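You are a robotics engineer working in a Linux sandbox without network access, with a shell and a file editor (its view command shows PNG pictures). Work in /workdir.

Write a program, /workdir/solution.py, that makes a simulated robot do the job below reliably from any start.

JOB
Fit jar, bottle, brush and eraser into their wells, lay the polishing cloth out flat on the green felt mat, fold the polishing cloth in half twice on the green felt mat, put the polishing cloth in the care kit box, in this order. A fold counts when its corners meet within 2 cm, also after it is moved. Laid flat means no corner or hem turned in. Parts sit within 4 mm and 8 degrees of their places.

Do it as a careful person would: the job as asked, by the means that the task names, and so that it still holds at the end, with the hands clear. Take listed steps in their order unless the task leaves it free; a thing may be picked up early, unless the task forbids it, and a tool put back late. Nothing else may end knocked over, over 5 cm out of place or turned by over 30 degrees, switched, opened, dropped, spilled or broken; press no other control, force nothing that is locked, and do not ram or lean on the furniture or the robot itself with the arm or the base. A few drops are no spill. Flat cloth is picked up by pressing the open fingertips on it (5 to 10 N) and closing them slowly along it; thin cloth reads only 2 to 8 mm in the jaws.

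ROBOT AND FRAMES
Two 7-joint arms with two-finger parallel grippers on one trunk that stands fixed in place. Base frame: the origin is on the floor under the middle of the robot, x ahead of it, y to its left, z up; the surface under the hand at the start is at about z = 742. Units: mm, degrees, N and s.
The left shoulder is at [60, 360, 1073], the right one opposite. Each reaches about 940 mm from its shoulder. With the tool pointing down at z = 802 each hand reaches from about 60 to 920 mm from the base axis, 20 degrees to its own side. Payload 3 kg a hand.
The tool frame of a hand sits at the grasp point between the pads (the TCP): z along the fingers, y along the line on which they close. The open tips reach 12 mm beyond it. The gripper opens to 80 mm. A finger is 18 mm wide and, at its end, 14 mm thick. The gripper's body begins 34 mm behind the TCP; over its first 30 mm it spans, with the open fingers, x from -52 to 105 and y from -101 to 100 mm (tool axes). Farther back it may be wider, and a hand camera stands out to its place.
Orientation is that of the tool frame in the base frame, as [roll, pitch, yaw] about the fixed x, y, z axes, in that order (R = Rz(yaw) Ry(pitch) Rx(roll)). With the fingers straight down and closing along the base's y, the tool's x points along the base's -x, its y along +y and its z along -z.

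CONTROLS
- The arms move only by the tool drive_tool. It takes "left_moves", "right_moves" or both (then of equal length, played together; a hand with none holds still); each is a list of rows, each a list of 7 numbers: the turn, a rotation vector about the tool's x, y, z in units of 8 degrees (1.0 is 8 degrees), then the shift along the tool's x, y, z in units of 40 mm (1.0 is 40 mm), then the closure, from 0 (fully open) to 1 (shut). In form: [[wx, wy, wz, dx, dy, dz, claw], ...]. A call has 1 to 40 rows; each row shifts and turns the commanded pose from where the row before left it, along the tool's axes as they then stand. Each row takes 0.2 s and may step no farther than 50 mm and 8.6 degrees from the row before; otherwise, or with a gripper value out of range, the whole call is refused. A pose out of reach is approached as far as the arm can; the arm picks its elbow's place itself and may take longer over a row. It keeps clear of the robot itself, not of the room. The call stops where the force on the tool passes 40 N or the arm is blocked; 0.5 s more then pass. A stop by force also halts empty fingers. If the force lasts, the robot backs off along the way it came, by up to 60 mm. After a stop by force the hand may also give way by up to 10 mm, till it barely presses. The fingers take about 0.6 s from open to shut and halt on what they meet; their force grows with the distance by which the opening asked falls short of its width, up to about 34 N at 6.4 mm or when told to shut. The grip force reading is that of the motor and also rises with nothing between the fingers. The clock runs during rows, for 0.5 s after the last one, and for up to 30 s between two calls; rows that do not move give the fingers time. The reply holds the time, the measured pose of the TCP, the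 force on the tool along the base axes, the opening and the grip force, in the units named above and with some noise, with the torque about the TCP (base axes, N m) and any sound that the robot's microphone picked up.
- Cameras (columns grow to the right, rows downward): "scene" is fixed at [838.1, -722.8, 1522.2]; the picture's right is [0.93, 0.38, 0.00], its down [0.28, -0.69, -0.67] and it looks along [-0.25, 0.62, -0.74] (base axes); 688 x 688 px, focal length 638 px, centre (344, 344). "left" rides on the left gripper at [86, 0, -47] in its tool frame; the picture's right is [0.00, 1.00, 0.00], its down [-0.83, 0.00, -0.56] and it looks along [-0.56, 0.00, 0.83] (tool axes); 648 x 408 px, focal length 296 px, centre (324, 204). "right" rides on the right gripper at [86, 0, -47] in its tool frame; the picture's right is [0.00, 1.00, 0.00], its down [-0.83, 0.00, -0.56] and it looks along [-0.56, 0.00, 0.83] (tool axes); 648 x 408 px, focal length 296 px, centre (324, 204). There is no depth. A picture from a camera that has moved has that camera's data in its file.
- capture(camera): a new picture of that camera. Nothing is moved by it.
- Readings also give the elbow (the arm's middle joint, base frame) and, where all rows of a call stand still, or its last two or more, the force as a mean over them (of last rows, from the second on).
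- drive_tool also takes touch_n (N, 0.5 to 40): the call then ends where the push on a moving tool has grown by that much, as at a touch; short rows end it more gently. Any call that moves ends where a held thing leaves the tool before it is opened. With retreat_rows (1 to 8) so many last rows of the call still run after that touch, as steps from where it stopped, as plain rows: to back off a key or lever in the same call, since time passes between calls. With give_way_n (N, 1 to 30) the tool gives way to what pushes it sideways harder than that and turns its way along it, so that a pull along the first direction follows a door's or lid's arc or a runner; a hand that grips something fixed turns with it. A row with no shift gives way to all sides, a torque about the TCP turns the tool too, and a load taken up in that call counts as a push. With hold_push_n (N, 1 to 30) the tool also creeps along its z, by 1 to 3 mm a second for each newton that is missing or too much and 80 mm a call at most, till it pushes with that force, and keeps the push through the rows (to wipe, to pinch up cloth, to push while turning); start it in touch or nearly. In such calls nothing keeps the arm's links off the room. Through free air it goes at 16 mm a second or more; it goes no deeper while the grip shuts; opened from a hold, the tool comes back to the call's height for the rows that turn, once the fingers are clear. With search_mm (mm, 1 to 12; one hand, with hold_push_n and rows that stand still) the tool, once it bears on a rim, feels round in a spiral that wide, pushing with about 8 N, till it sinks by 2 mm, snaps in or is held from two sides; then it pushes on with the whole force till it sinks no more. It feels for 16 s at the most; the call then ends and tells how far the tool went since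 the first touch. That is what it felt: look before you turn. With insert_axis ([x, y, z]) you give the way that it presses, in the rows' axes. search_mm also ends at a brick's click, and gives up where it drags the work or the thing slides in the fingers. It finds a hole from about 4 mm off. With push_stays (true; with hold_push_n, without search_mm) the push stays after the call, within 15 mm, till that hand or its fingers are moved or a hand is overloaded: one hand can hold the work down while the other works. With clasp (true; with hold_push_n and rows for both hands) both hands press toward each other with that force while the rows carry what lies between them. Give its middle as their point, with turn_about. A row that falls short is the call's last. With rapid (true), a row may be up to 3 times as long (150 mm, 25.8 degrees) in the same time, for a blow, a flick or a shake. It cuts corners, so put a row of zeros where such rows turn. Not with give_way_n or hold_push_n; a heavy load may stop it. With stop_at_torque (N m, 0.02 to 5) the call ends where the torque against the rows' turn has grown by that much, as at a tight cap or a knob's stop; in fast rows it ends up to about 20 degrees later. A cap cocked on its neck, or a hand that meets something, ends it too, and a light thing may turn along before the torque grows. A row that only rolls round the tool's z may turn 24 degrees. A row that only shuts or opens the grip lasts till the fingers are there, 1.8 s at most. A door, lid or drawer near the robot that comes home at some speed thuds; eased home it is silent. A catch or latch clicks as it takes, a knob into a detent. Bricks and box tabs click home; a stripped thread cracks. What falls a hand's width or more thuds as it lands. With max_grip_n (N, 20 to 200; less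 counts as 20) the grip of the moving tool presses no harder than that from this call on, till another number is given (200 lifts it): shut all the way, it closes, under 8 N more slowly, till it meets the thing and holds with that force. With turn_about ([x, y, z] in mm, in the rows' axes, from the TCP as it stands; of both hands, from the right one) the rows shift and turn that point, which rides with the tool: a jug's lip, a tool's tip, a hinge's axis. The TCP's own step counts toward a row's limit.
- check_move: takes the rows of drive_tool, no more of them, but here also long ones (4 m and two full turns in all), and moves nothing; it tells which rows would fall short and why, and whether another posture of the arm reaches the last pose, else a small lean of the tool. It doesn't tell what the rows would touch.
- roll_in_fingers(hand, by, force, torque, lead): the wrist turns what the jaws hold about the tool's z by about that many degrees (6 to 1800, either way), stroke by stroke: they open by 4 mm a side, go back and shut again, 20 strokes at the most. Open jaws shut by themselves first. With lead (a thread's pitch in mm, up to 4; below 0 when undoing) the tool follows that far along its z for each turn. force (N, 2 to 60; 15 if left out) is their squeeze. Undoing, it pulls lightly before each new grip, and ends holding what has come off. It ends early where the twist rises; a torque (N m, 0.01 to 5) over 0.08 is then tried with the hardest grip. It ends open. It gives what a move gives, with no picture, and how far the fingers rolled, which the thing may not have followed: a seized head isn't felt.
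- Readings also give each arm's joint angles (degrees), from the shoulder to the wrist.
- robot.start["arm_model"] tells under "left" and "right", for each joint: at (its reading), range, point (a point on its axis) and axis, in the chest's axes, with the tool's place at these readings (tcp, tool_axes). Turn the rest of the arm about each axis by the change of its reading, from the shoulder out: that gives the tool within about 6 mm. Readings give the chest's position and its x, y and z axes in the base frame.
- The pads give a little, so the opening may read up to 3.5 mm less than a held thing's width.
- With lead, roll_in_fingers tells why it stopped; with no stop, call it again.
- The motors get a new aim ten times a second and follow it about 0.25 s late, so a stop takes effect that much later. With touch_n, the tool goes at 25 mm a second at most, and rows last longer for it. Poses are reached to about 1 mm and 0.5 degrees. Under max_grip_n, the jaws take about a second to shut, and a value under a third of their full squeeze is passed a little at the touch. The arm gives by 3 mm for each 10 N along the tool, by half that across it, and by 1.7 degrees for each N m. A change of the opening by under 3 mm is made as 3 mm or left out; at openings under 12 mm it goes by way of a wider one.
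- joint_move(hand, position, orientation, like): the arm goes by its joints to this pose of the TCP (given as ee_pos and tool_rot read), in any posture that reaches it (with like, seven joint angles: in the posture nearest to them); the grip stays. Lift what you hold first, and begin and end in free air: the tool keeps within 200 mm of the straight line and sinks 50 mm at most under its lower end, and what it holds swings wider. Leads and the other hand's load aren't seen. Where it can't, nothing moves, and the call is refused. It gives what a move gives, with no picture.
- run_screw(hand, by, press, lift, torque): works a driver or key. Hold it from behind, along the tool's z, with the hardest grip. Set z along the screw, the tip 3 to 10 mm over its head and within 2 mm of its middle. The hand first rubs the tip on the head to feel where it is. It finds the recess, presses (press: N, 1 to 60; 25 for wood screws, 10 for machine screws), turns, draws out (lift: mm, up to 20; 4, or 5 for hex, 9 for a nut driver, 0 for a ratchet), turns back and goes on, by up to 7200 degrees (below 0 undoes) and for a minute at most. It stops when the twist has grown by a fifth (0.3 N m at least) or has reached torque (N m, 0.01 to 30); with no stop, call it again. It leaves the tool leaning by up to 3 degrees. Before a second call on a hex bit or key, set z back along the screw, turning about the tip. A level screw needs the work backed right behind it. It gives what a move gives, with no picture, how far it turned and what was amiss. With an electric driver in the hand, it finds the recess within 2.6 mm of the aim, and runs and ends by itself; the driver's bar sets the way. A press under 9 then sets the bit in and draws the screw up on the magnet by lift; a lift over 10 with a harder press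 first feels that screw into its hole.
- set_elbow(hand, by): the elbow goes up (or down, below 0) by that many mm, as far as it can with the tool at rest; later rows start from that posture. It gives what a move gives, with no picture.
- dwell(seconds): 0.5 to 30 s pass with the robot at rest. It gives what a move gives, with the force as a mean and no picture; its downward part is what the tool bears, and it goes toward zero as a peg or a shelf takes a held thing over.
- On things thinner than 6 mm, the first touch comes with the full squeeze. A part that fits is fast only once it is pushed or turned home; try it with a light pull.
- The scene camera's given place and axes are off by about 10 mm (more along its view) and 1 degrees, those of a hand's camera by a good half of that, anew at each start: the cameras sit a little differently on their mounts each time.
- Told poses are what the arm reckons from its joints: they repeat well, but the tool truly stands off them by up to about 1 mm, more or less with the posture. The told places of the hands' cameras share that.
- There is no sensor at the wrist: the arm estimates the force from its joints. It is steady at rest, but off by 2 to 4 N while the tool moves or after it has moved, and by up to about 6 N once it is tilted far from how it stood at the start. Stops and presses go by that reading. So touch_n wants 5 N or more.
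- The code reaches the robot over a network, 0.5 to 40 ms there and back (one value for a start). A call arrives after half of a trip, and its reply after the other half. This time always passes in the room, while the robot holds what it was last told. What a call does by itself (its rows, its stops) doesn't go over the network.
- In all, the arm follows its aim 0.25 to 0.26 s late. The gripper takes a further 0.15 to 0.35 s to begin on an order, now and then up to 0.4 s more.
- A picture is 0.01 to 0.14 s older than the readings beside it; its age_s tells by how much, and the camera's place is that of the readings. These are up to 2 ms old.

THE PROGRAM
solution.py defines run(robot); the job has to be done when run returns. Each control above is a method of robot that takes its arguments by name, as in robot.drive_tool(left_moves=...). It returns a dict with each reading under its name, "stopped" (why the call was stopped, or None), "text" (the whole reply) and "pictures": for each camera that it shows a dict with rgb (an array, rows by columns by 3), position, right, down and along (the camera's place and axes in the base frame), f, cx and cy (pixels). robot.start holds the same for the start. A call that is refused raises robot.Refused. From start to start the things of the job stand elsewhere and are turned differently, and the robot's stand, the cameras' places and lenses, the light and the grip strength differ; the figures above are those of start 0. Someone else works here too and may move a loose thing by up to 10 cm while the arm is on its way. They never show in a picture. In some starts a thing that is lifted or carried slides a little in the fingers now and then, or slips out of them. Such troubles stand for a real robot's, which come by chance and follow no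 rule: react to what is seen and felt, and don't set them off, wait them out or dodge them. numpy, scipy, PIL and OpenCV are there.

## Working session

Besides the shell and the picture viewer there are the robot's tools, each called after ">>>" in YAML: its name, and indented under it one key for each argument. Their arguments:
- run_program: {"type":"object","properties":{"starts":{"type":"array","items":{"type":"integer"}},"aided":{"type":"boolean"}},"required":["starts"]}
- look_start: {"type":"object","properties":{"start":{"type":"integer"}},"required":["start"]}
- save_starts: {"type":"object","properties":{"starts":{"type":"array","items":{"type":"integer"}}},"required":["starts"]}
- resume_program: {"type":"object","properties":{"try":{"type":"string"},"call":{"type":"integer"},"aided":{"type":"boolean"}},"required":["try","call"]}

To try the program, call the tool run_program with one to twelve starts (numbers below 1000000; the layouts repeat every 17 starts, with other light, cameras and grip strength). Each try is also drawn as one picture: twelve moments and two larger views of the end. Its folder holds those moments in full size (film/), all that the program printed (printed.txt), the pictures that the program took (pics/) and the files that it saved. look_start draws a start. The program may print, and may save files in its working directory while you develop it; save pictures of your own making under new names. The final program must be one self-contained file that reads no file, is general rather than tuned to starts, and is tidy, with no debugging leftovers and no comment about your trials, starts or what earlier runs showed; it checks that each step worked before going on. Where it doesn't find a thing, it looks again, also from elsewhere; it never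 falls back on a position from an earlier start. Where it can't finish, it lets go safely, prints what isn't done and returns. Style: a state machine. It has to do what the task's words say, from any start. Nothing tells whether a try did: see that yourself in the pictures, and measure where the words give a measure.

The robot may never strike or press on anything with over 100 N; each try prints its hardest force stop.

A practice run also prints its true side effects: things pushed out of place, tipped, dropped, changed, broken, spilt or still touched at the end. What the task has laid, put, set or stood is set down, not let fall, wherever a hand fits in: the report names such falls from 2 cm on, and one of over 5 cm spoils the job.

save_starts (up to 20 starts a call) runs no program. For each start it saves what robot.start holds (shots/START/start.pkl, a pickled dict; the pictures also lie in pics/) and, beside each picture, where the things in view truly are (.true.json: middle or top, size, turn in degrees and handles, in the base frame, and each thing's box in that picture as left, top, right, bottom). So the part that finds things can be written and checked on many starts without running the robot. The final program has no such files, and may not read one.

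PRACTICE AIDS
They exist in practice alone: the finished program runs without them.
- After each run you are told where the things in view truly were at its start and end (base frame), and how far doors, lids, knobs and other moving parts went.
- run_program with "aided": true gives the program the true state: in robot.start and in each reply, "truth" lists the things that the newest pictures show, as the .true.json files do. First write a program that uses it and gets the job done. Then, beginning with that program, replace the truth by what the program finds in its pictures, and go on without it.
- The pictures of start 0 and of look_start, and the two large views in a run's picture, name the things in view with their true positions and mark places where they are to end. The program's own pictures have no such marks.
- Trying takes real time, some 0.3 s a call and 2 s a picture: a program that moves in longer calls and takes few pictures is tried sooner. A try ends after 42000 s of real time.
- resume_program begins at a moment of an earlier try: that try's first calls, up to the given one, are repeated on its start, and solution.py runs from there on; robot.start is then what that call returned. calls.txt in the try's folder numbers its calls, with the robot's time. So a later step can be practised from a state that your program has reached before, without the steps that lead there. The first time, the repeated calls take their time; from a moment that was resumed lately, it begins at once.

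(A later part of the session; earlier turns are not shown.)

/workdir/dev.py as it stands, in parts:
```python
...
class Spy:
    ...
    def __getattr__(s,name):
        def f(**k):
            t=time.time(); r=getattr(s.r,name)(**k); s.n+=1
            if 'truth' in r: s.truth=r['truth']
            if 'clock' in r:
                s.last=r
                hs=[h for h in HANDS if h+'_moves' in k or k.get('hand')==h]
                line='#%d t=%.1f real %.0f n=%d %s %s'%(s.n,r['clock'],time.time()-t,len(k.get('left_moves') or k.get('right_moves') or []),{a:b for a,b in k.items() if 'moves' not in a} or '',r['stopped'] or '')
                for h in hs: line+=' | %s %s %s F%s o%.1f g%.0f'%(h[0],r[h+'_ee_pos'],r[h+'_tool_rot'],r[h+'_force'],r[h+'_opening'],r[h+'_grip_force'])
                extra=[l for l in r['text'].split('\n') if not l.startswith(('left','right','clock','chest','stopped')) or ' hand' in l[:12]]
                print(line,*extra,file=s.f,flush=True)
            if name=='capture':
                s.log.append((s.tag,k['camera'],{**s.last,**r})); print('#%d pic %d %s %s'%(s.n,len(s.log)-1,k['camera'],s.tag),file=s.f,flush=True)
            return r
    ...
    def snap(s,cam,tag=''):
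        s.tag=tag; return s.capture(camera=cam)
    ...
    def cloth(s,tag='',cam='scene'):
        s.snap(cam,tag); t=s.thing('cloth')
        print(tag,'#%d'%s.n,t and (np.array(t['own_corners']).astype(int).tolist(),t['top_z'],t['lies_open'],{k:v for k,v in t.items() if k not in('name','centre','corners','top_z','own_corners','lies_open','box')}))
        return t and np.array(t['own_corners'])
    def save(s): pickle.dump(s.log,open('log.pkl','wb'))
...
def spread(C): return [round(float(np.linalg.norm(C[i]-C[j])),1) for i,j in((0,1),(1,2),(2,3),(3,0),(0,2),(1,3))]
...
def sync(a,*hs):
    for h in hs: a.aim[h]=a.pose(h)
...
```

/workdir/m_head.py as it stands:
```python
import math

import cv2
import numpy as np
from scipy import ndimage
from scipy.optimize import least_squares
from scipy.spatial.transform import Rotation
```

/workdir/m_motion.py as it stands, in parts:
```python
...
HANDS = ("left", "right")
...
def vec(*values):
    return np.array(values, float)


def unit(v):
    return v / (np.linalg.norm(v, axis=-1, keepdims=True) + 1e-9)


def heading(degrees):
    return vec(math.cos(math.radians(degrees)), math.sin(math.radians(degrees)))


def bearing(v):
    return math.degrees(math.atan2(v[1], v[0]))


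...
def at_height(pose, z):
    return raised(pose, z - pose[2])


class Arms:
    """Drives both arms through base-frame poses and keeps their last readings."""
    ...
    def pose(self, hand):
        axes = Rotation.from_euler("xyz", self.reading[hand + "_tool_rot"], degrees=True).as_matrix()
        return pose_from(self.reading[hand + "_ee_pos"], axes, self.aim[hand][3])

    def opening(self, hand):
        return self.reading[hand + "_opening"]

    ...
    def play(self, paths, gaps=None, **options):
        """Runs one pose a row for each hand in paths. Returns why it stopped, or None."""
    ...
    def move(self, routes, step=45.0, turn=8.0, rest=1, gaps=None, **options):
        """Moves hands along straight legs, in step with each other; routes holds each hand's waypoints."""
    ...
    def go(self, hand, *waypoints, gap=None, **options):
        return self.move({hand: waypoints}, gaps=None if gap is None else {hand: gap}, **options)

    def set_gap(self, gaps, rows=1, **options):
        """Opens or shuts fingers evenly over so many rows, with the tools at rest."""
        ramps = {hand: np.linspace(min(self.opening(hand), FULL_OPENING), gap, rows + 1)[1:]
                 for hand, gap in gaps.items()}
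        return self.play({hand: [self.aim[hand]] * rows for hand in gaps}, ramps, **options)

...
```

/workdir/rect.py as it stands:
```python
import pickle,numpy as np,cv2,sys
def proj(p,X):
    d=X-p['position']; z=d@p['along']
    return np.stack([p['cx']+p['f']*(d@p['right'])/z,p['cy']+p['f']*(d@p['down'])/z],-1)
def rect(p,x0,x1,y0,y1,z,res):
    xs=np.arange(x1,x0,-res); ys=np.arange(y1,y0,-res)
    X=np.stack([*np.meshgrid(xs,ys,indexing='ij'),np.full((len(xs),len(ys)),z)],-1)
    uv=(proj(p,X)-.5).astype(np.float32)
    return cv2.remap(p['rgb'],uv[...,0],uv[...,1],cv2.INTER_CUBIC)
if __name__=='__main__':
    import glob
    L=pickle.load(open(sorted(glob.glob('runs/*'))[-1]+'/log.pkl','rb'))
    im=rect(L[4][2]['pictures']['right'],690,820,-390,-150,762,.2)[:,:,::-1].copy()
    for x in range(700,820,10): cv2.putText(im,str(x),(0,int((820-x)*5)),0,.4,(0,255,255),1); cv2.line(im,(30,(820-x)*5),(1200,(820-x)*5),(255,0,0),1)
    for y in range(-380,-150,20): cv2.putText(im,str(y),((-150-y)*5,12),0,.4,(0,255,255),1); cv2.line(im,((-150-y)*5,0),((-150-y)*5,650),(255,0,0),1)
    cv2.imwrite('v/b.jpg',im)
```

View /workdir/v/a.jpg

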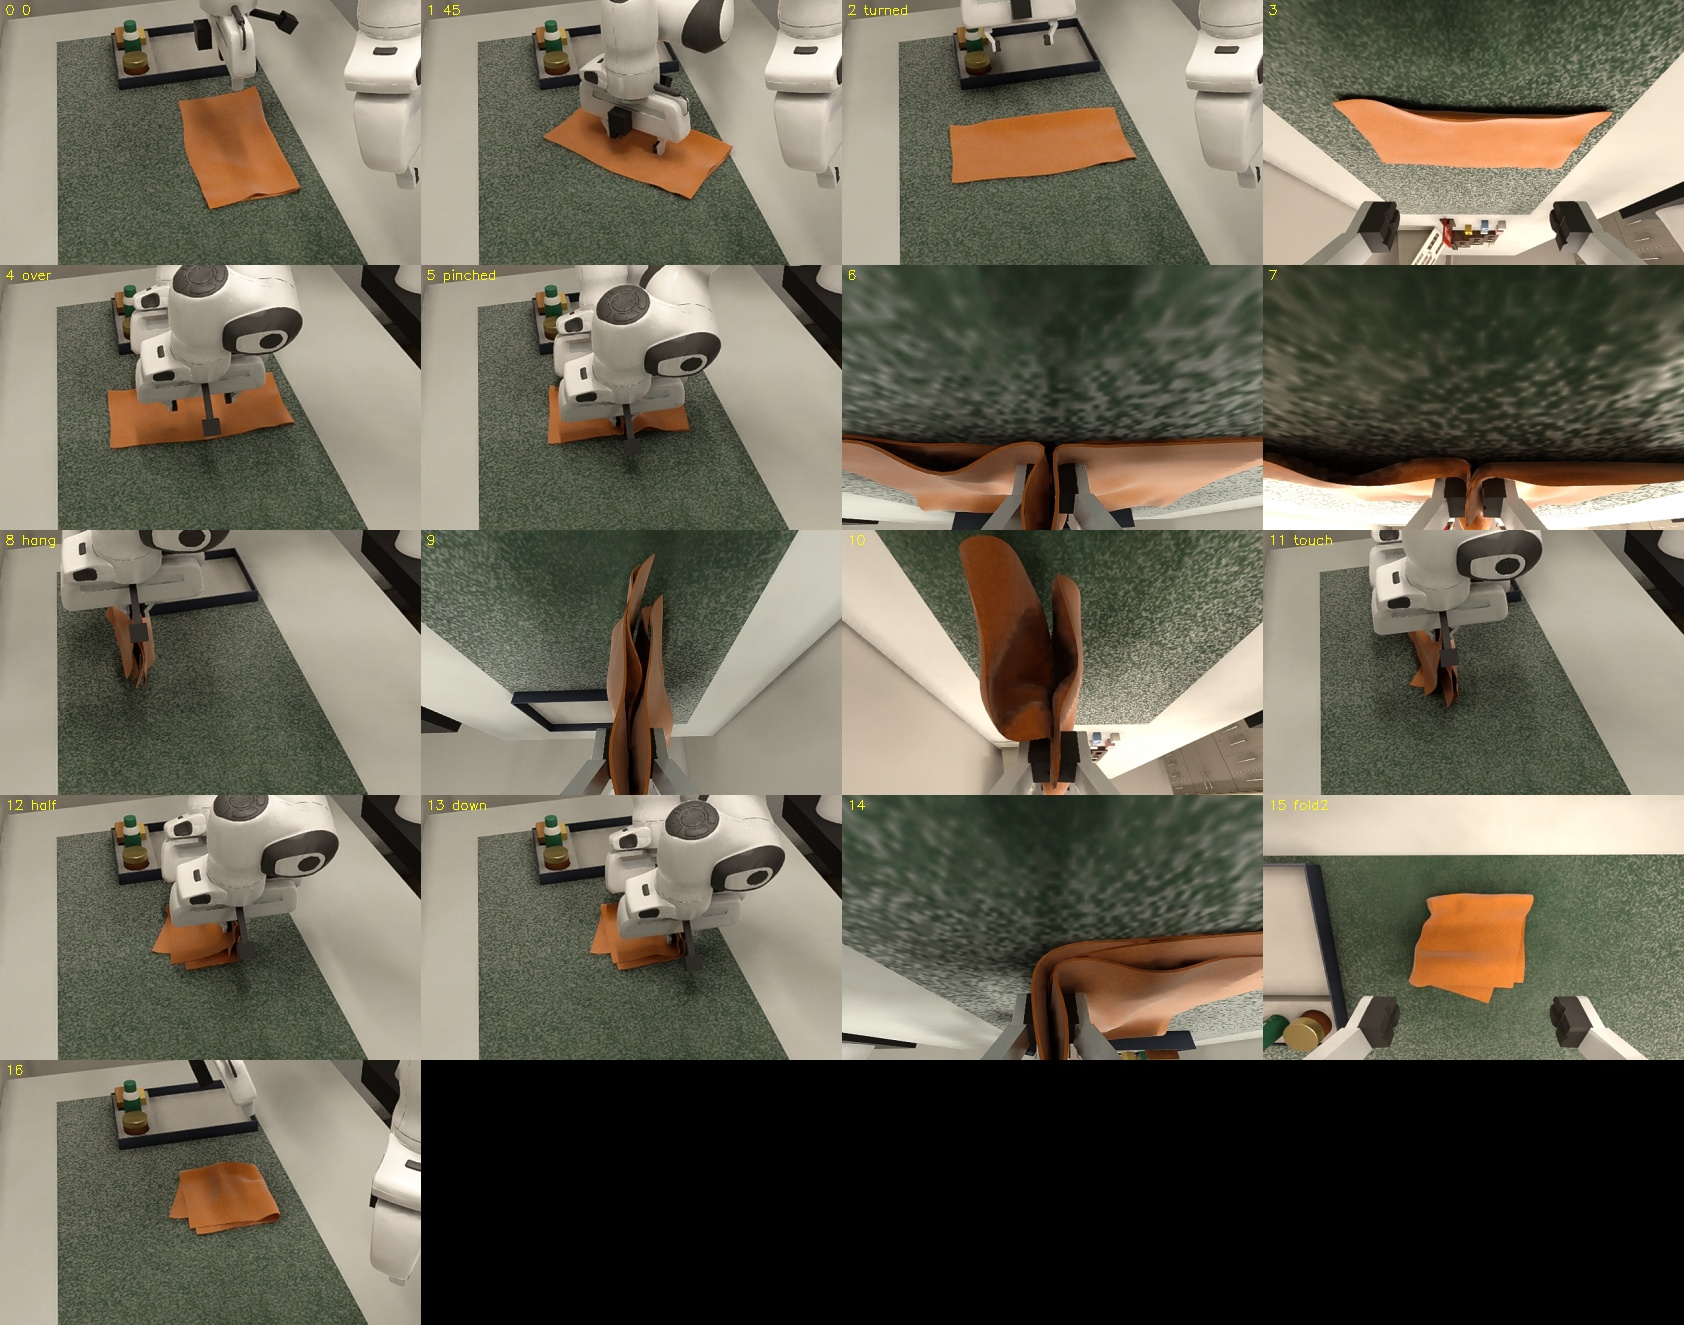

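```bash
cd /workdir; python3 vw.py - 2 1.3 6 7 9 10 14 15
```

```text
(no output)
```

View /workdir/v/a.jpg

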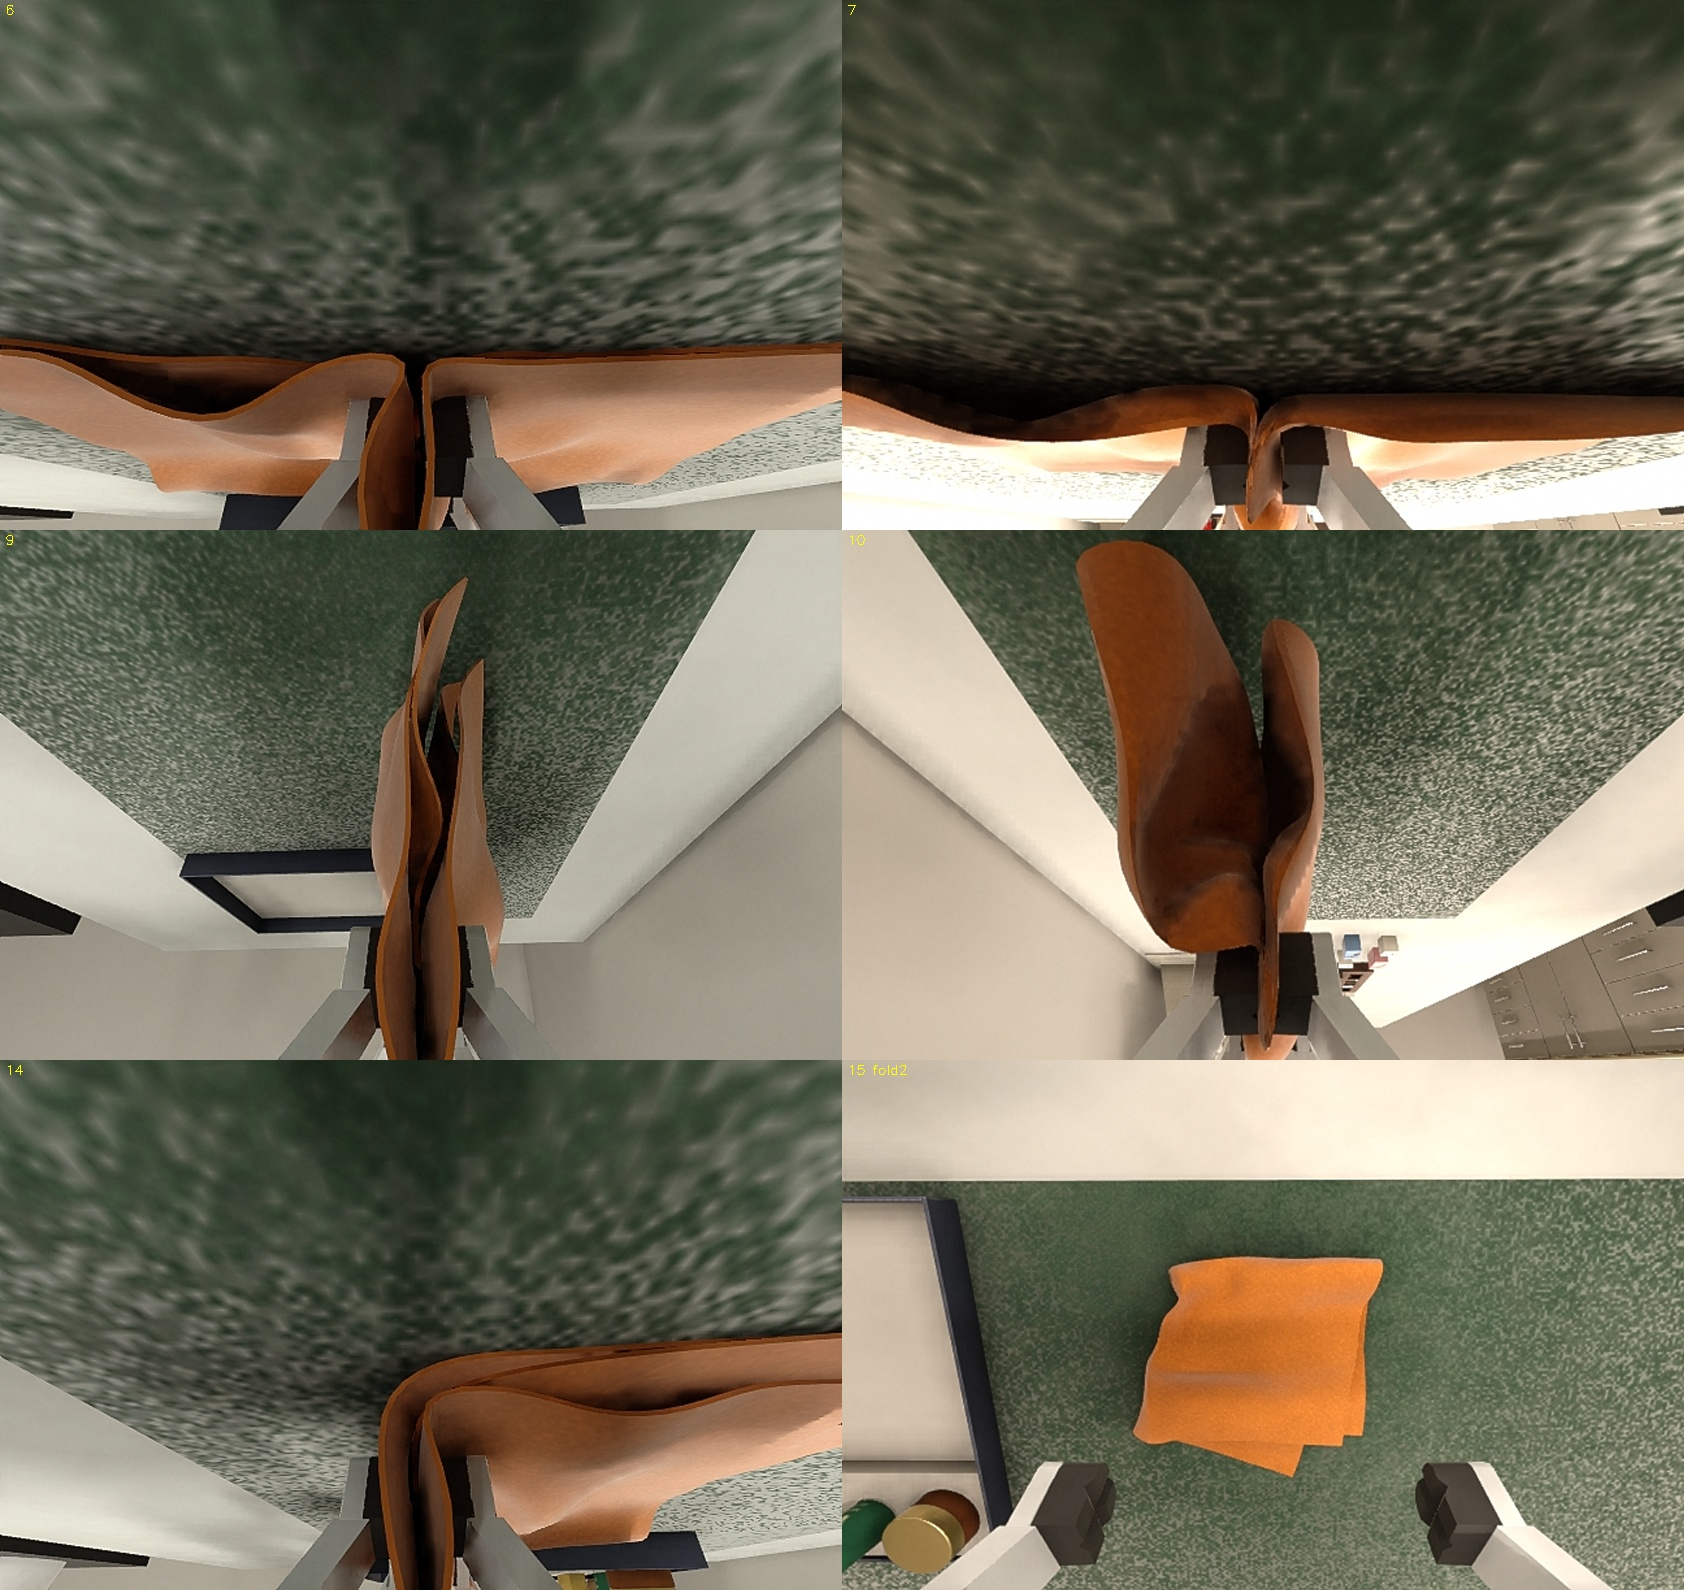

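```bash
cd /workdir; cat >> dev.py <<'E'
def gather2(a,poses,gap=80,force=12,rows=8,low=761,end=16):
    a.move({h:[at_height(p,low+abs(p[4])*.08)] for h,p in poses.items()},step=15,rest=0,gaps={h:gap for h in poses})
    a.play({h:[a.aim[h]]*4 for h in poses},hold_push_n=force)
    for _ in range(4):
        g=max(a.opening(h) for h in poses); n=round(rows*(g-end)/(gap-end))
        if n<1 or not a.play({h:[a.aim[h]]*n for h in poses},{h:np.linspace(min(a.opening(h),80),end,n+1)[1:] for h in poses},hold_push_n=force): break
    for _ in range(3):
        a.play({h:[a.aim[h]]*2 for h in poses},{h:0 for h in poses},hold_push_n=force)
        if min(a.reading[h+'_grip_force'] for h in poses)>28: break
    print('gather',{h:(a.opening(h),a.reading[h+'_grip_force'],a.pose(h).round(1).tolist()) for h in poses})
E
cat > solution.py <<'E'
exec(open('/workdir/dev.py').read())
def run(robot):
    r=Spy(robot); a=Arms(r)
    try:
        C=r.cloth('0')[:,:2]
        L=(C[0]+C[3])/2; R=(C[1]+C[2])/2; u=unit(L-R); d=vec(-u[1],u[0]); yaw=bearing(u)-90
        M=(L+R)/2
        P={'left':vec(*(M+d*22),0,yaw-180,20,0),'right':vec(*(M+d*127),0,yaw,20,0)}
        gather2(a,P,force=16); r.cloth('pinched'); r.snap('left'); r.snap('right')
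        P={h:vec(*a.pose(h)[:3],*P[h][3:]) for h in HANDS}
        def both(*pts,**k): a.move({h:[vec(*(P[h][:2]+u*s),z,*P[h][3:]) for s,z in pts] for h in HANDS},**k)
        both((0,800),step=20); sync(a,*HANDS); r.cloth('800')
        both((0,860),(-30,900),(-80,905),step=25,rest=2); r.cloth('hang'); r.snap('left'); r.snap('right')
        both((-70,885),(-20,860),step=15,rest=0); r.cloth('touch')
        both((10,840),(55,800),step=15,rest=0); r.cloth('half')
        both((80,782),(95,772),step=15,rest=0); r.cloth('down'); r.snap('left')
        a.set_gap({h:40 for h in HANDS},rows=1); both((115,820),step=20)
        a.move({'left':[vec(500,400,950,-45,0,0)],'right':[vec(580,-80,900,80,10,0)]},gaps={'left':80,'right':80})
        a.go('right',vec(600,0,950,0,-20,0),gap=80); print(spread(r.cloth('fold2','right'))); r.snap('scene')
    finally: r.save()
E
```

```text
(no output)
```

>>> resume_program:
  try: "022_start10"
  call: 191
  aided: true

```text
start 10: the program ran to its end; ended at 301 s after 28 calls; force stops 0; side effects: none; picture: runs/023_start10/film.png
truly, at the start (base frame, mm): shoe cream jar middle [737.0, -102.0, 763.0], turned 55.0 degrees; sole wash bottle middle [649.0, -152.0, 788.0], turned -33.0 degrees; polish brush middle [583.0, -143.0, 760.0], turned -86.0 degrees; suede eraser middle [587.0, -61.0, 758.0], turned -165.0 degrees; polishing cloth middle [727.0, 243.0, 753.0], its own corners [[623.0, 332.0, 744.0], [550.0, 220.0, 743.0], [834.0, 187.0, 743.0], [899.0, 280.0, 749.0]], 39% lying open; green felt mat top [710.0, -15.0, 742.0], turned 90.0 degrees; care kit box top [616.0, -320.0, 746.0], turned -90.0 degrees; care kit box middle [655.0, -320.0, 755.0], turned -90.0 degrees
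truly, at the end (base frame, mm): shoe cream jar middle [758.0, -256.0, 771.0], turned 28.0 degrees; sole wash bottle middle [757.0, -312.0, 796.0], turned -44.0 degrees; polish brush middle [775.0, -378.0, 768.0], turned -90.0 degrees; suede eraser middle [734.0, -379.0, 766.0], turned -90.0 degrees; polishing cloth middle [634.0, -6.0, 753.0], its own corners [[706.0, 57.0, 744.0], [747.0, 23.0, 746.0], [715.0, 64.0, 744.0], [690.0, 54.0, 743.0]], 29% lying open; green felt mat top [710.0, -15.0, 742.0], turned 90.0 degrees; care kit box top [616.0, -321.0, 746.0], turned -90.0 degrees; sale header middle [780.0, 560.0, 781.0], turned -90.0 degrees; care kit box middle [655.0, -321.0, 755.0], turned -90.0 degrees
0 #1 ([[533, 75, 743], [837, 62, 745], [832, 66, 746], [527, 77, 745]], 763.0, 0.51, {})
gather {'left': (3.6, 37.5, [687.9, 36.9, 759.0, -92.5, 19.7, 1.0]), 'right': (3.4, 43.3, [683.0, -46.3, 758.6, 88.3, 19.9, -0.4])}
pinched #7 ([[580, 77, 743], [825, 49, 749], [803, 59, 745], [579, 79, 745]], 780.0, 0.38, {})
800 #11 ([[595, 81, 743], [818, 36, 747], [792, 51, 745], [594, 83, 744]], 817.0, 0.35, {})
hang #13 ([[746, 62, 777], [782, 16, 743], [795, 52, 777], [741, 62, 778]], 926.0, 0.13, {})
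touch #17 ([[726, 62, 743], [784, 16, 747], [752, 55, 743], [709, 63, 743]], 881.0, 0.17, {})
half #19 ([[722, 57, 743], [775, 13, 746], [746, 54, 758], [706, 50, 743]], 822.0, 0.24, {})
down #21 ([[703, 56, 743], [743, 19, 746], [710, 60, 744], [688, 54, 743]], 794.0, 0.24, {})
fold2 #27 ([[706, 57, 744], [747, 23, 746], [715, 64, 744], [690, 54, 743]], 787.0, 0.29, {})
[53.3, 52.0, 26.9, 16.3, 11.4, 65.0]
```

```bash
cd /workdir; python3 vw.py - 4 0.65; cat $(ls -d runs/* | tail -1)/trace.txt | grep -v pic | cut -c1-400
```

```text
#2 t=274.7 real 6 n=3   | l [681.7, 47.6, 763.3] [-179.9, 20.2, 87.9] F[1.7, 1.3, -0.6] o79.8 g0 | r [678.0, -55.9, 762.8] [-179.8, 20.3, -92.0] F[0.9, -1.5, 0.4] o79.8 g0
#3 t=276.1 real 14 n=4 {'hold_push_n': 16}  | l [683.8, 44.4, 759.0] [179.9, 20.0, 87.6] F[-3.2, 3.4, 16.9] o80.0 g1 | r [678.5, -52.7, 758.7] [-179.7, 20.3, -91.8] F[0.3, -3.3, 15.0] o80.0 g1
#4 t=279.3 real 33 n=8 {'hold_push_n': 16} stopped in row 5 (left hand): the held thing left the tool; the commanded pose is now the measured one | l [684.3, 42.8, 759.3] [179.9, 20.1, 88.0] F[0.2, -1.5, 1.2] o40.2 g0 | r [679.8, -51.1, 758.8] [179.9, 20.0, -91.8] F[0.7, -1.6, 3.2] o36.0 g0
#5 t=281.3 real 20 n=3 {'hold_push_n': 16} stopped in row 3 (right hand): the held thing left the tool; the commanded pose is now the measured one | l [686.8, 39.1, 759.3] [179.3, 19.9, 87.7] F[-1.6, 0.2, 4.5] o16.4 g0 | r [681.5, -48.5, 758.6] [179.8, 19.9, -91.8] F[0.3, -1.9, 5.9] o12.8 g1
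#6 t=283.0 real 19 n=2 {'hold_push_n': 16}  | l [687.9, 36.9, 759.0] [179.0, 19.7, 87.5] F[-4.6, 3.1, 16.8] o3.6 g38 | r [683.0, -46.3, 758.6] [-179.6, 19.9, -91.7] F[-0.5, -4.3, 16.0] o3.4 g43
#10 t=284.4 real 15 n=4   | l [686.9, 36.4, 796.3] [-179.8, 20.0, 87.9] F[0.3, 0.9, -1.5] o3.6 g38 | r [682.2, -46.0, 797.5] [179.6, 20.2, -92.1] F[2.6, -0.6, -0.4] o3.2 g43
#12 t=287.0 real 24 n=10   | l [767.9, 34.3, 905.1] [-179.8, 20.0, 87.9] F[0.2, -1.0, -0.1] o3.6 g37 | r [762.8, -48.9, 905.2] [179.8, 19.7, -92.5] F[2.0, -1.9, -0.7] o3.2 g43
#16 t=288.9 real 18 n=6   | l [708.5, 36.1, 860.1] [-179.8, 20.0, 87.9] F[0.8, -0.8, 0.6] o3.6 g38 | r [703.3, -47.0, 860.3] [179.8, 19.8, -92.5] F[4.6, -0.8, 0.3] o3.2 g43
#18 t=291.3 real 25 n=8   | l [633.3, 38.9, 800.6] [-179.9, 20.0, 87.9] F[0.0, -0.2, -0.6] o3.6 g37 | r [628.4, -43.6, 800.1] [179.8, 19.7, -92.5] F[1.2, -2.4, -0.3] o3.2 g43
#20 t=293.0 real 21 n=5   | l [593.7, 40.5, 773.0] [-179.9, 20.0, 87.8] F[1.0, -1.1, 1.9] o3.6 g38 | r [588.6, -41.8, 773.1] [180.0, 19.8, -92.5] F[1.9, -1.0, 2.5] o3.2 g43
#23 t=294.2 real 10 n=1   | l [593.5, 40.7, 772.0] [-179.9, 20.0, 87.8] F[1.0, -0.5, 0.8] o39.6 g0 | r [588.6, -41.9, 772.1] [180.0, 19.8, -92.5] F[1.6, -0.7, 0.3] o40.2 g0
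#24 t=295.5 real 7 n=4   | l [573.5, 41.1, 820.4] [-179.9, 20.0, 87.8] F[0.1, -1.0, 0.9] o39.6 g0 | r [567.7, -40.8, 819.7] [180.0, 19.8, -92.5] F[3.3, -0.7, -1.4] o40.2 g0
#25 t=298.0 real 4 n=10   | l [500.5, 400.1, 948.8] [-179.7, -0.1, 135.0] F[0.2, 0.0, -0.9] o79.6 g0 | r [580.1, -78.5, 900.4] [-179.9, 10.0, -100.4] F[1.3, -0.4, -1.0] o80.0 g0
#26 t=300.9 real 4 n=12   | r [599.7, 1.2, 949.9] [-179.8, -20.0, 179.7] F[1.8, -0.9, 0.3] o80.0 g0
```

View /workdir/v/a.jpg

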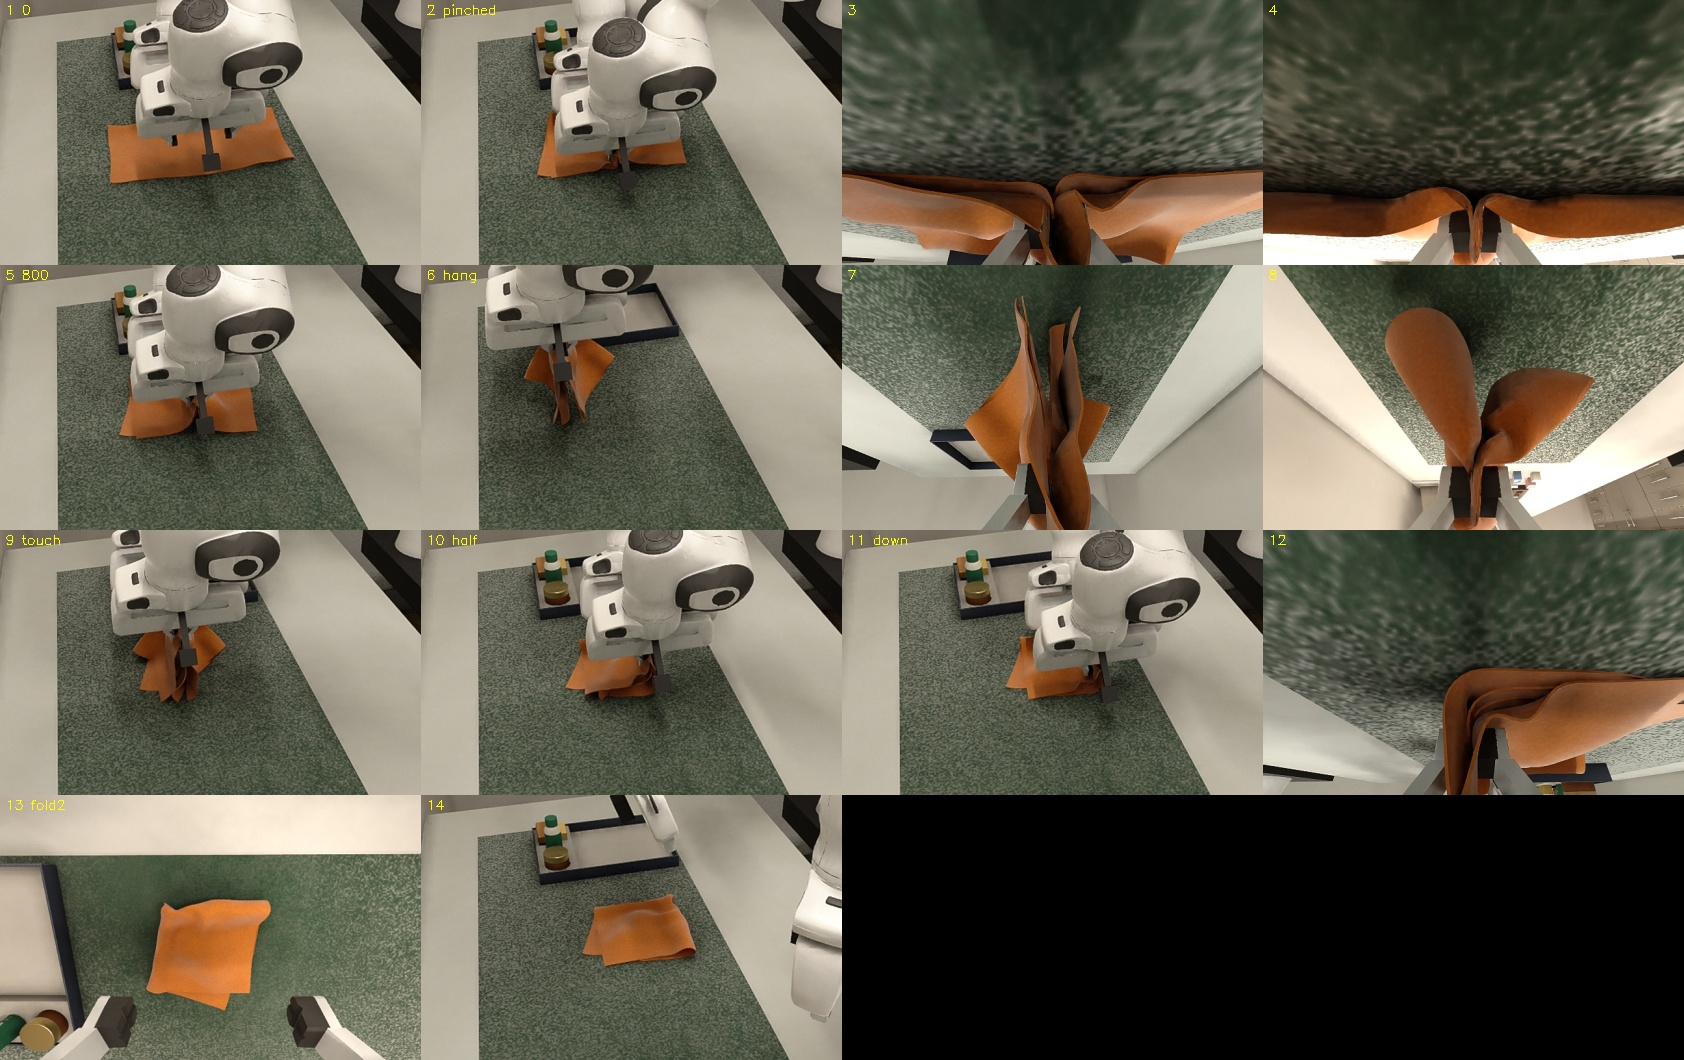

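```bash
cd /workdir; sed -i "s/F%s o%.1f g%.0f'%(h\[0\],r\[h+'_ee_pos'\],r\[h+'_tool_rot'\],r\[h+'_force'\],/F%s T%s o%.1f g%.0f'%(h[0],r[h+'_ee_pos'],r[h+'_tool_rot'],r[h+'_force'],r[h+'_torque'],/" dev.py; grep -c "T%s" dev.py
cat >> dev.py <<'E'
def gather3(a,r,poses,gap=80,force=16,stages=((60,3),(40,3),(16,3)),low=761):
    a.move({h:[at_height(p,low+abs(p[4])*.08)] for h,p in poses.items()},step=15,rest=1,gaps={h:gap for h in poses})
    a.play({h:[a.aim[h]]*5 for h in poses},hold_push_n=force)
    for g,n in stages:
        a.set_gap({h:g for h in poses},rows=n)
        if r: r.cloth(str(g))
    a.set_gap({h:0 for h in poses})
    print('gather',{h:(a.opening(h),a.reading[h+'_grip_force'],a.pose(h).round(1).tolist()) for h in poses})
E
cat > solution.py <<'E'
exec(open('/workdir/dev.py').read())
def run(robot):
    r=Spy(robot); a=Arms(r)
    try:
        C=r.cloth('0')[:,:2]
        L=(C[0]+C[3])/2; R=(C[1]+C[2])/2; u=unit(L-R); d=vec(-u[1],u[0]); yaw=bearing(u)-90
        M=(L+R)/2+u*2
        P={'left':vec(*(M+d*22),0,yaw-180,20,-.6),'right':vec(*(M+d*127),0,yaw,20,.4)}
        gather3(a,r,P,force=16); r.cloth('pinched'); r.snap('left'); r.snap('right')
        P={h:vec(*a.pose(h)[:3],*P[h][3:]) for h in HANDS}
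        def both(*pts,**k): a.move({h:[vec(*(P[h][:2]+u*s),z,*P[h][3:]) for s,z in pts] for h in HANDS},**k)
        both((0,800),step=20); sync(a,*HANDS); r.cloth('800')
        both((0,860),(-30,900),(-80,905),step=25,rest=2); r.cloth('hang'); r.snap('left'); r.snap('right')
        both((-70,885),(-20,860),(10,840),(55,800),(80,782),(95,772),step=15,rest=0); r.cloth('down'); r.snap('left')
        a.set_gap({h:40 for h in HANDS},rows=1); both((115,820),step=20)
        a.move({'left':[vec(500,400,950,-45,0,0)],'right':[vec(580,-80,900,80,10,0)]},gaps={'left':80,'right':80})
        a.go('right',vec(600,0,950,0,-20,0),gap=80); print(spread(r.cloth('fold2','right'))); r.snap('scene')
    finally: r.save()
E
```

```text
1
```

>>> resume_program:
  try: "022_start10"
  call: 191
  aided: true

```text
start 10: the program ran to its end; ended at 303 s after 28 calls; force stops 0; side effects: none; picture: runs/024_start10/film.png
truly, at the start (base frame, mm): shoe cream jar middle [737.0, -102.0, 763.0], turned 55.0 degrees; sole wash bottle middle [649.0, -152.0, 788.0], turned -33.0 degrees; polish brush middle [583.0, -143.0, 760.0], turned -86.0 degrees; suede eraser middle [587.0, -61.0, 758.0], turned -165.0 degrees; polishing cloth middle [727.0, 243.0, 753.0], its own corners [[623.0, 332.0, 744.0], [550.0, 220.0, 743.0], [834.0, 187.0, 743.0], [899.0, 280.0, 749.0]], 39% lying open; green felt mat top [710.0, -15.0, 742.0], turned 90.0 degrees; care kit box top [616.0, -320.0, 746.0], turned -90.0 degrees; care kit box middle [655.0, -320.0, 755.0], turned -90.0 degrees
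truly, at the end (base frame, mm): shoe cream jar middle [758.0, -256.0, 771.0], turned 28.0 degrees; sole wash bottle middle [757.0, -312.0, 796.0], turned -44.0 degrees; polish brush middle [775.0, -378.0, 768.0], turned -90.0 degrees; suede eraser middle [734.0, -379.0, 766.0], turned -90.0 degrees; polishing cloth middle [632.0, 0.0, 749.0], its own corners [[707.0, 59.0, 743.0], [719.0, 72.0, 746.0], [699.0, 81.0, 745.0], [686.0, 63.0, 743.0]], 30% lying open; green felt mat top [710.0, -15.0, 742.0], turned 90.0 degrees; care kit box top [616.0, -321.0, 746.0], turned -90.0 degrees; sale header middle [780.0, 560.0, 781.0], turned -90.0 degrees; care kit box middle [655.0, -321.0, 755.0], turned -90.0 degrees
0 #1 ([[533, 75, 743], [837, 62, 745], [832, 66, 746], [527, 77, 745]], 763.0, 0.51, {})
60 #5 ([[545, 74, 743], [829, 60, 744], [825, 60, 746], [543, 75, 746]], 767.0, 0.46, {})
40 #7 ([[555, 75, 743], [818, 62, 744], [815, 62, 746], [554, 77, 746]], 773.0, 0.45, {})
16 #9 ([[562, 76, 743], [813, 62, 745], [808, 63, 745], [563, 77, 745]], 780.0, 0.42, {})
gather {'left': (3.6, 43.1, [682.0, 43.3, 759.5, -92.4, 20.1, 0.0]), 'right': (8.8, 34.3, [678.2, -49.9, 761.3, 88.4, 20.2, -0.0])}
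pinched #11 ([[560, 72, 743], [813, 65, 747], [795, 72, 745], [567, 74, 745]], 782.0, 0.41, {})
800 #15 ([[568, 63, 743], [799, 71, 747], [780, 77, 745], [579, 64, 745]], 823.0, 0.38, {})
hang #17 ([[757, 57, 760], [793, 61, 759], [783, 69, 778], [746, 60, 775]], 928.0, 0.12, {})
down #21 ([[707, 59, 743], [719, 72, 746], [698, 81, 745], [686, 64, 743]], 796.0, 0.25, {})
fold2 #27 ([[707, 59, 743], [719, 72, 746], [699, 81, 745], [686, 63, 743]], 780.0, 0.3, {})
[17.9, 22.0, 22.3, 21.4, 23.5, 34.3]
```

```bash
cd /workdir; python3 vw.py - 4 0.65 5 6 7 9 10 11 13 14; cat $(ls -d runs/* | tail -1)/trace.txt | grep -v pic | cut -c1-400 | head -8
```

```text
#2 t=274.9 real 9 n=4   | l [679.6, 47.4, 763.3] [-179.3, 20.1, 87.7] F[1.1, 1.0, -0.5] T[-0.1, -0.01, 0.08] o79.8 g0 | r [675.6, -56.5, 762.4] [179.6, 19.9, -92.3] F[0.9, -1.4, -0.1] T[0.39, 0.11, 0.04] o79.8 g0
#3 t=276.5 real 14 n=5 {'hold_push_n': 16}  | l [681.7, 44.7, 759.1] [-180.0, 19.9, 87.7] F[-3.6, 3.2, 15.9] T[0.15, -0.18, 0.19] o79.6 g0 | r [676.9, -52.5, 758.4] [180.0, 19.8, -92.2] F[0.2, -5.9, 14.8] T[0.04, 0.1, 0.09] o79.8 g0
#4 t=279.3 real 28 n=3   | l [682.3, 43.4, 759.1] [-180.0, 20.0, 87.8] F[0.3, -0.6, 15.5] T[0.21, 0.0, 0.14] o59.6 g0 | r [676.8, -50.9, 758.3] [-180.0, 20.1, -92.2] F[0.3, -2.7, 14.9] T[0.16, 0.17, -0.05] o59.2 g0
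#6 t=282.1 real 31 n=3   | l [682.1, 43.2, 759.1] [-180.0, 20.2, 87.7] F[0.7, -0.7, 15.5] T[0.11, -0.02, 0.13] o39.8 g0 | r [677.1, -50.7, 758.3] [180.0, 20.5, -91.7] F[1.4, -1.0, 15.6] T[0.07, 0.15, -0.1] o39.4 g0
#8 t=284.2 real 27 n=3  stopped in row 2 (right hand): the held thing left the tool; the commanded pose is now the measured one | l [682.5, 43.1, 759.5] [-179.8, 20.1, 87.6] F[-1.5, 0.3, 4.1] T[-0.01, -0.03, 0.11] o20.6 g0 | r [677.6, -50.9, 758.9] [-180.0, 20.2, -91.6] F[2.2, -1.0, 2.3] T[0.18, 0.12, -0.07] o24.4 g0
#10 t=286.2 real 26 n=1   | l [682.0, 43.3, 759.5] [-180.0, 20.1, 87.6] F[0.7, -1.2, 1.9] T[0.12, -0.12, 0.06] o3.6 g43 | r [678.2, -49.9, 761.3] [-180.0, 20.2, -91.6] F[-0.6, -0.6, 9.2] T[0.14, 0.25, -0.15] o8.8 g34
#14 t=287.6 real 17 n=4   | l [681.1, 43.1, 800.2] [-179.5, 20.0, 87.9] F[1.4, -0.6, -1.9] T[-0.07, 0.12, 0.08] o3.6 g43 | r [678.3, -49.7, 799.9] [179.5, 20.3, -92.3] F[1.8, -2.2, 0.1] T[0.38, 0.18, -0.1] o3.4 g11
#16 t=290.2 real 30 n=10   | l [761.6, 40.8, 905.2] [-179.5, 20.0, 87.4] F[0.6, -0.8, -0.5] T[-0.05, 0.1, 0.11] o3.6 g44 | r [758.6, -52.9, 904.5] [179.4, 19.8, -92.4] F[2.2, -1.5, 0.9] T[0.19, 0.21, -0.02] o3.4 g11
```

View /workdir/v/a.jpg

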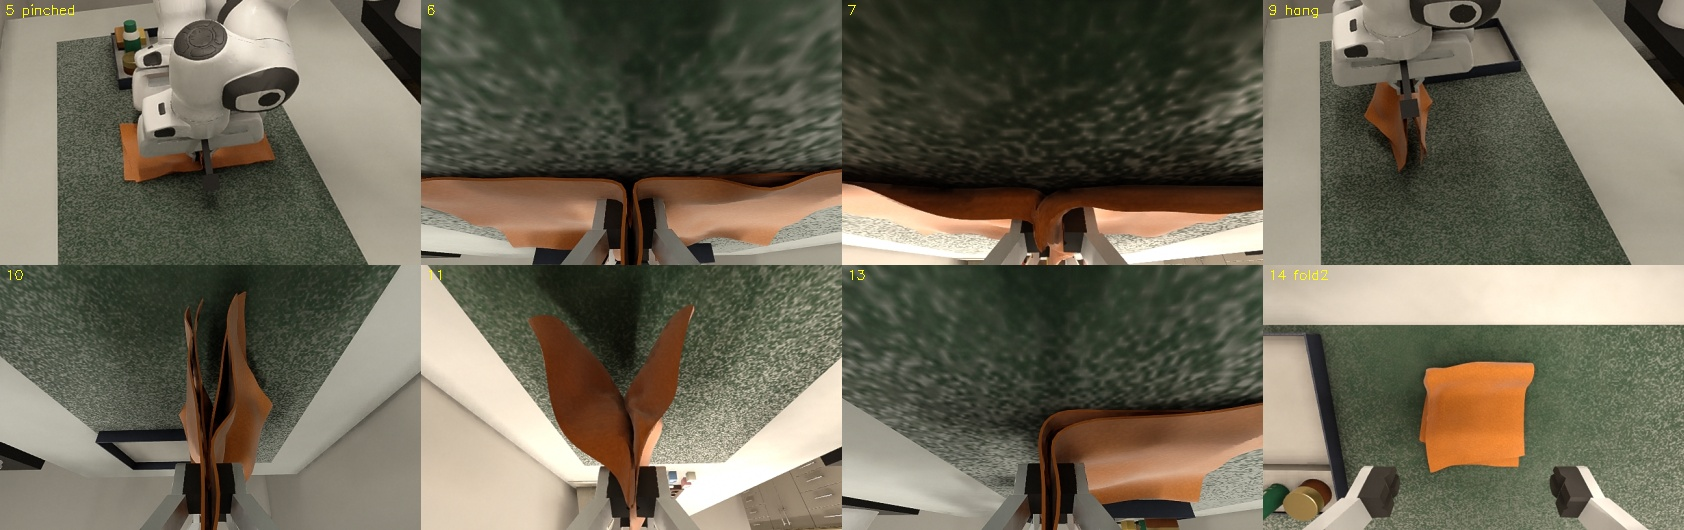

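```bash
cd /workdir; cat >> dev.py <<'E'
def scoop(a,r,edges,inward,gap=56,outside=8,force=8,tilt=(2.2,5),rows=6,end=14,low=761,bias={'left':-.3,'right':.2}):
    """edges: pose at the edge for each hand; inward: xy unit vector into the cloth"""
    def pose(h,g,z):
        e=edges[h]; side=np.sign(heading(e[3]+90)@inward); t=np.interp(g,[end,gap],tilt[::-1])
        return vec(*(e[:2]+inward*(gap-outside-g/2)),z,e[3],e[4],side*t+bias[h]*abs(heading(e[3])[1]))
    a.move({h:[pose(h,gap,790)] for h in edges},gaps={h:gap for h in edges},step=25)
    a.move({h:[pose(h,gap,low+abs(edges[h][4])*.08)] for h in edges},step=15)
    a.play({h:[a.aim[h]]*4 for h in edges},hold_push_n=force)
    if r: [r.snap(h,'pressed') for h in edges]
    for _ in range(4):
        g=max(a.opening(h) for h in edges); n=round(rows*(g-end)/(gap-end))
        G=np.linspace(g,end,n+1)[1:]
        if n<1 or not a.play({h:[pose(h,x,a.aim[h][2]) for x in G] for h in edges},{h:G for h in edges},hold_push_n=force): break
    if r: [r.cloth('nearly',h) for h in edges]
    a.play({h:[a.aim[h]]*2 for h in edges},{h:0 for h in edges},hold_push_n=force)
    print('scoop',{h:(a.opening(h),a.reading[h+'_grip_force'],a.pose(h).round(1).tolist()) for h in edges})
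E
cat > solution.py <<'E'
exec(open('/workdir/dev.py').read())
def run(robot):
    r=Spy(robot); a=Arms(r)
    try:
        C=r.cloth('0')[:,:2]
        L=(C[0]+C[3])/2; R=(C[1]+C[2])/2; u=unit(L-R); d=vec(-u[1],u[0]); yaw=bearing(u)-90; n=np.linalg.norm(L-R)
        P={'left':vec(*(R+d*20),0,yaw-180,20,0),'right':vec(*(R+d*125),0,yaw,20,0)}
        scoop(a,r,P,u); r.cloth('pinched'); r.snap('left'); r.snap('right')
        Q={h:vec(*a.pose(h)[:3],*P[h][3:]) for h in HANDS}
        def both(*pts,**k): a.move({h:[vec(*(Q[h][:2]+u*(s-48)),z,*P[h][3:]) for s,z in pts] for h in HANDS},**k)
        both((65,800),step=20); sync(a,*HANDS); r.cloth('800')
        both((100,840),(150,855),step=20,rest=0); r.cloth('up'); r.snap('left'); r.snap('right')
        both((200,835),(n-60,795),(n-45,775),step=15,rest=0); r.cloth('down'); r.snap('left')
        a.set_gap({h:40 for h in HANDS},rows=1); both((n-30,820),step=20)
        a.move({'left':[vec(500,400,950,-45,0,0)],'right':[vec(580,-80,900,80,10,0)]},gaps={'left':80,'right':80})
        a.go('right',vec(600,0,950,0,-20,0),gap=80); print(spread(r.cloth('fold2','right'))); r.snap('scene')
    finally: r.save()
E
```

```text
(no output)
```

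>>> resume_program:
  try: "022_start10"
  call: 191
  aided: true

```text
start 10: the program ran to its end; ended at 295 s after 28 calls; force stops 0; side effects: none; picture: runs/025_start10/film.png
truly, at the start (base frame, mm): shoe cream jar middle [737.0, -102.0, 763.0], turned 55.0 degrees; sole wash bottle middle [649.0, -152.0, 788.0], turned -33.0 degrees; polish brush middle [583.0, -143.0, 760.0], turned -86.0 degrees; suede eraser middle [587.0, -61.0, 758.0], turned -165.0 degrees; polishing cloth middle [727.0, 243.0, 753.0], its own corners [[623.0, 332.0, 744.0], [550.0, 220.0, 743.0], [834.0, 187.0, 743.0], [899.0, 280.0, 749.0]], 39% lying open; green felt mat top [710.0, -15.0, 742.0], turned 90.0 degrees; care kit box top [616.0, -320.0, 746.0], turned -90.0 degrees; care kit box middle [655.0, -320.0, 755.0], turned -90.0 degrees
truly, at the end (base frame, mm): shoe cream jar middle [758.0, -256.0, 771.0], turned 28.0 degrees; sole wash bottle middle [757.0, -312.0, 796.0], turned -44.0 degrees; polish brush middle [775.0, -378.0, 768.0], turned -90.0 degrees; suede eraser middle [734.0, -379.0, 766.0], turned -90.0 degrees; polishing cloth middle [680.0, 1.0, 745.0], its own corners [[533.0, 75.0, 743.0], [837.0, 62.0, 745.0], [832.0, 66.0, 746.0], [527.0, 77.0, 745.0]], 51% lying open; green felt mat top [710.0, -15.0, 742.0], turned 90.0 degrees; care kit box top [616.0, -321.0, 746.0], turned -90.0 degrees; sale header middle [780.0, 560.0, 781.0], turned -90.0 degrees; care kit box middle [655.0, -321.0, 755.0], turned -90.0 degrees
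0 #1 ([[533, 75, 743], [837, 62, 745], [832, 66, 746], [527, 77, 745]], 763.0, 0.51, {})
nearly #8 ([[533, 75, 743], [837, 62, 745], [832, 66, 746], [527, 77, 745]], 763.0, 0.51, {})
nearly #9 ([[533, 75, 743], [837, 62, 745], [832, 66, 746], [527, 77, 745]], 763.0, 0.51, {})
scoop {'left': (0.0, 32.4, [806.8, 43.1, 777.3, -92.2, 20.1, -3.1]), 'right': (0.0, 33.2, [802.9, -57.4, 764.0, 88.0, 20.1, 3.3])}
pinched #11 ([[533, 75, 743], [837, 62, 745], [832, 66, 746], [527, 77, 745]], 763.0, 0.51, {})
800 #15 ([[533, 75, 743], [837, 62, 745], [832, 66, 746], [527, 77, 745]], 763.0, 0.51, {})
up #17 ([[533, 75, 743], [837, 62, 745], [832, 66, 746], [527, 77, 745]], 763.0, 0.51, {})
down #21 ([[533, 75, 743], [837, 62, 745], [832, 66, 746], [527, 77, 745]], 763.0, 0.51, {})
fold2 #27 ([[533, 75, 743], [837, 62, 745], [832, 66, 746], [527, 77, 745]], 763.0, 0.51, {})
[304.3, 6.5, 305.2, 6.6, 299.2, 310.4]
```

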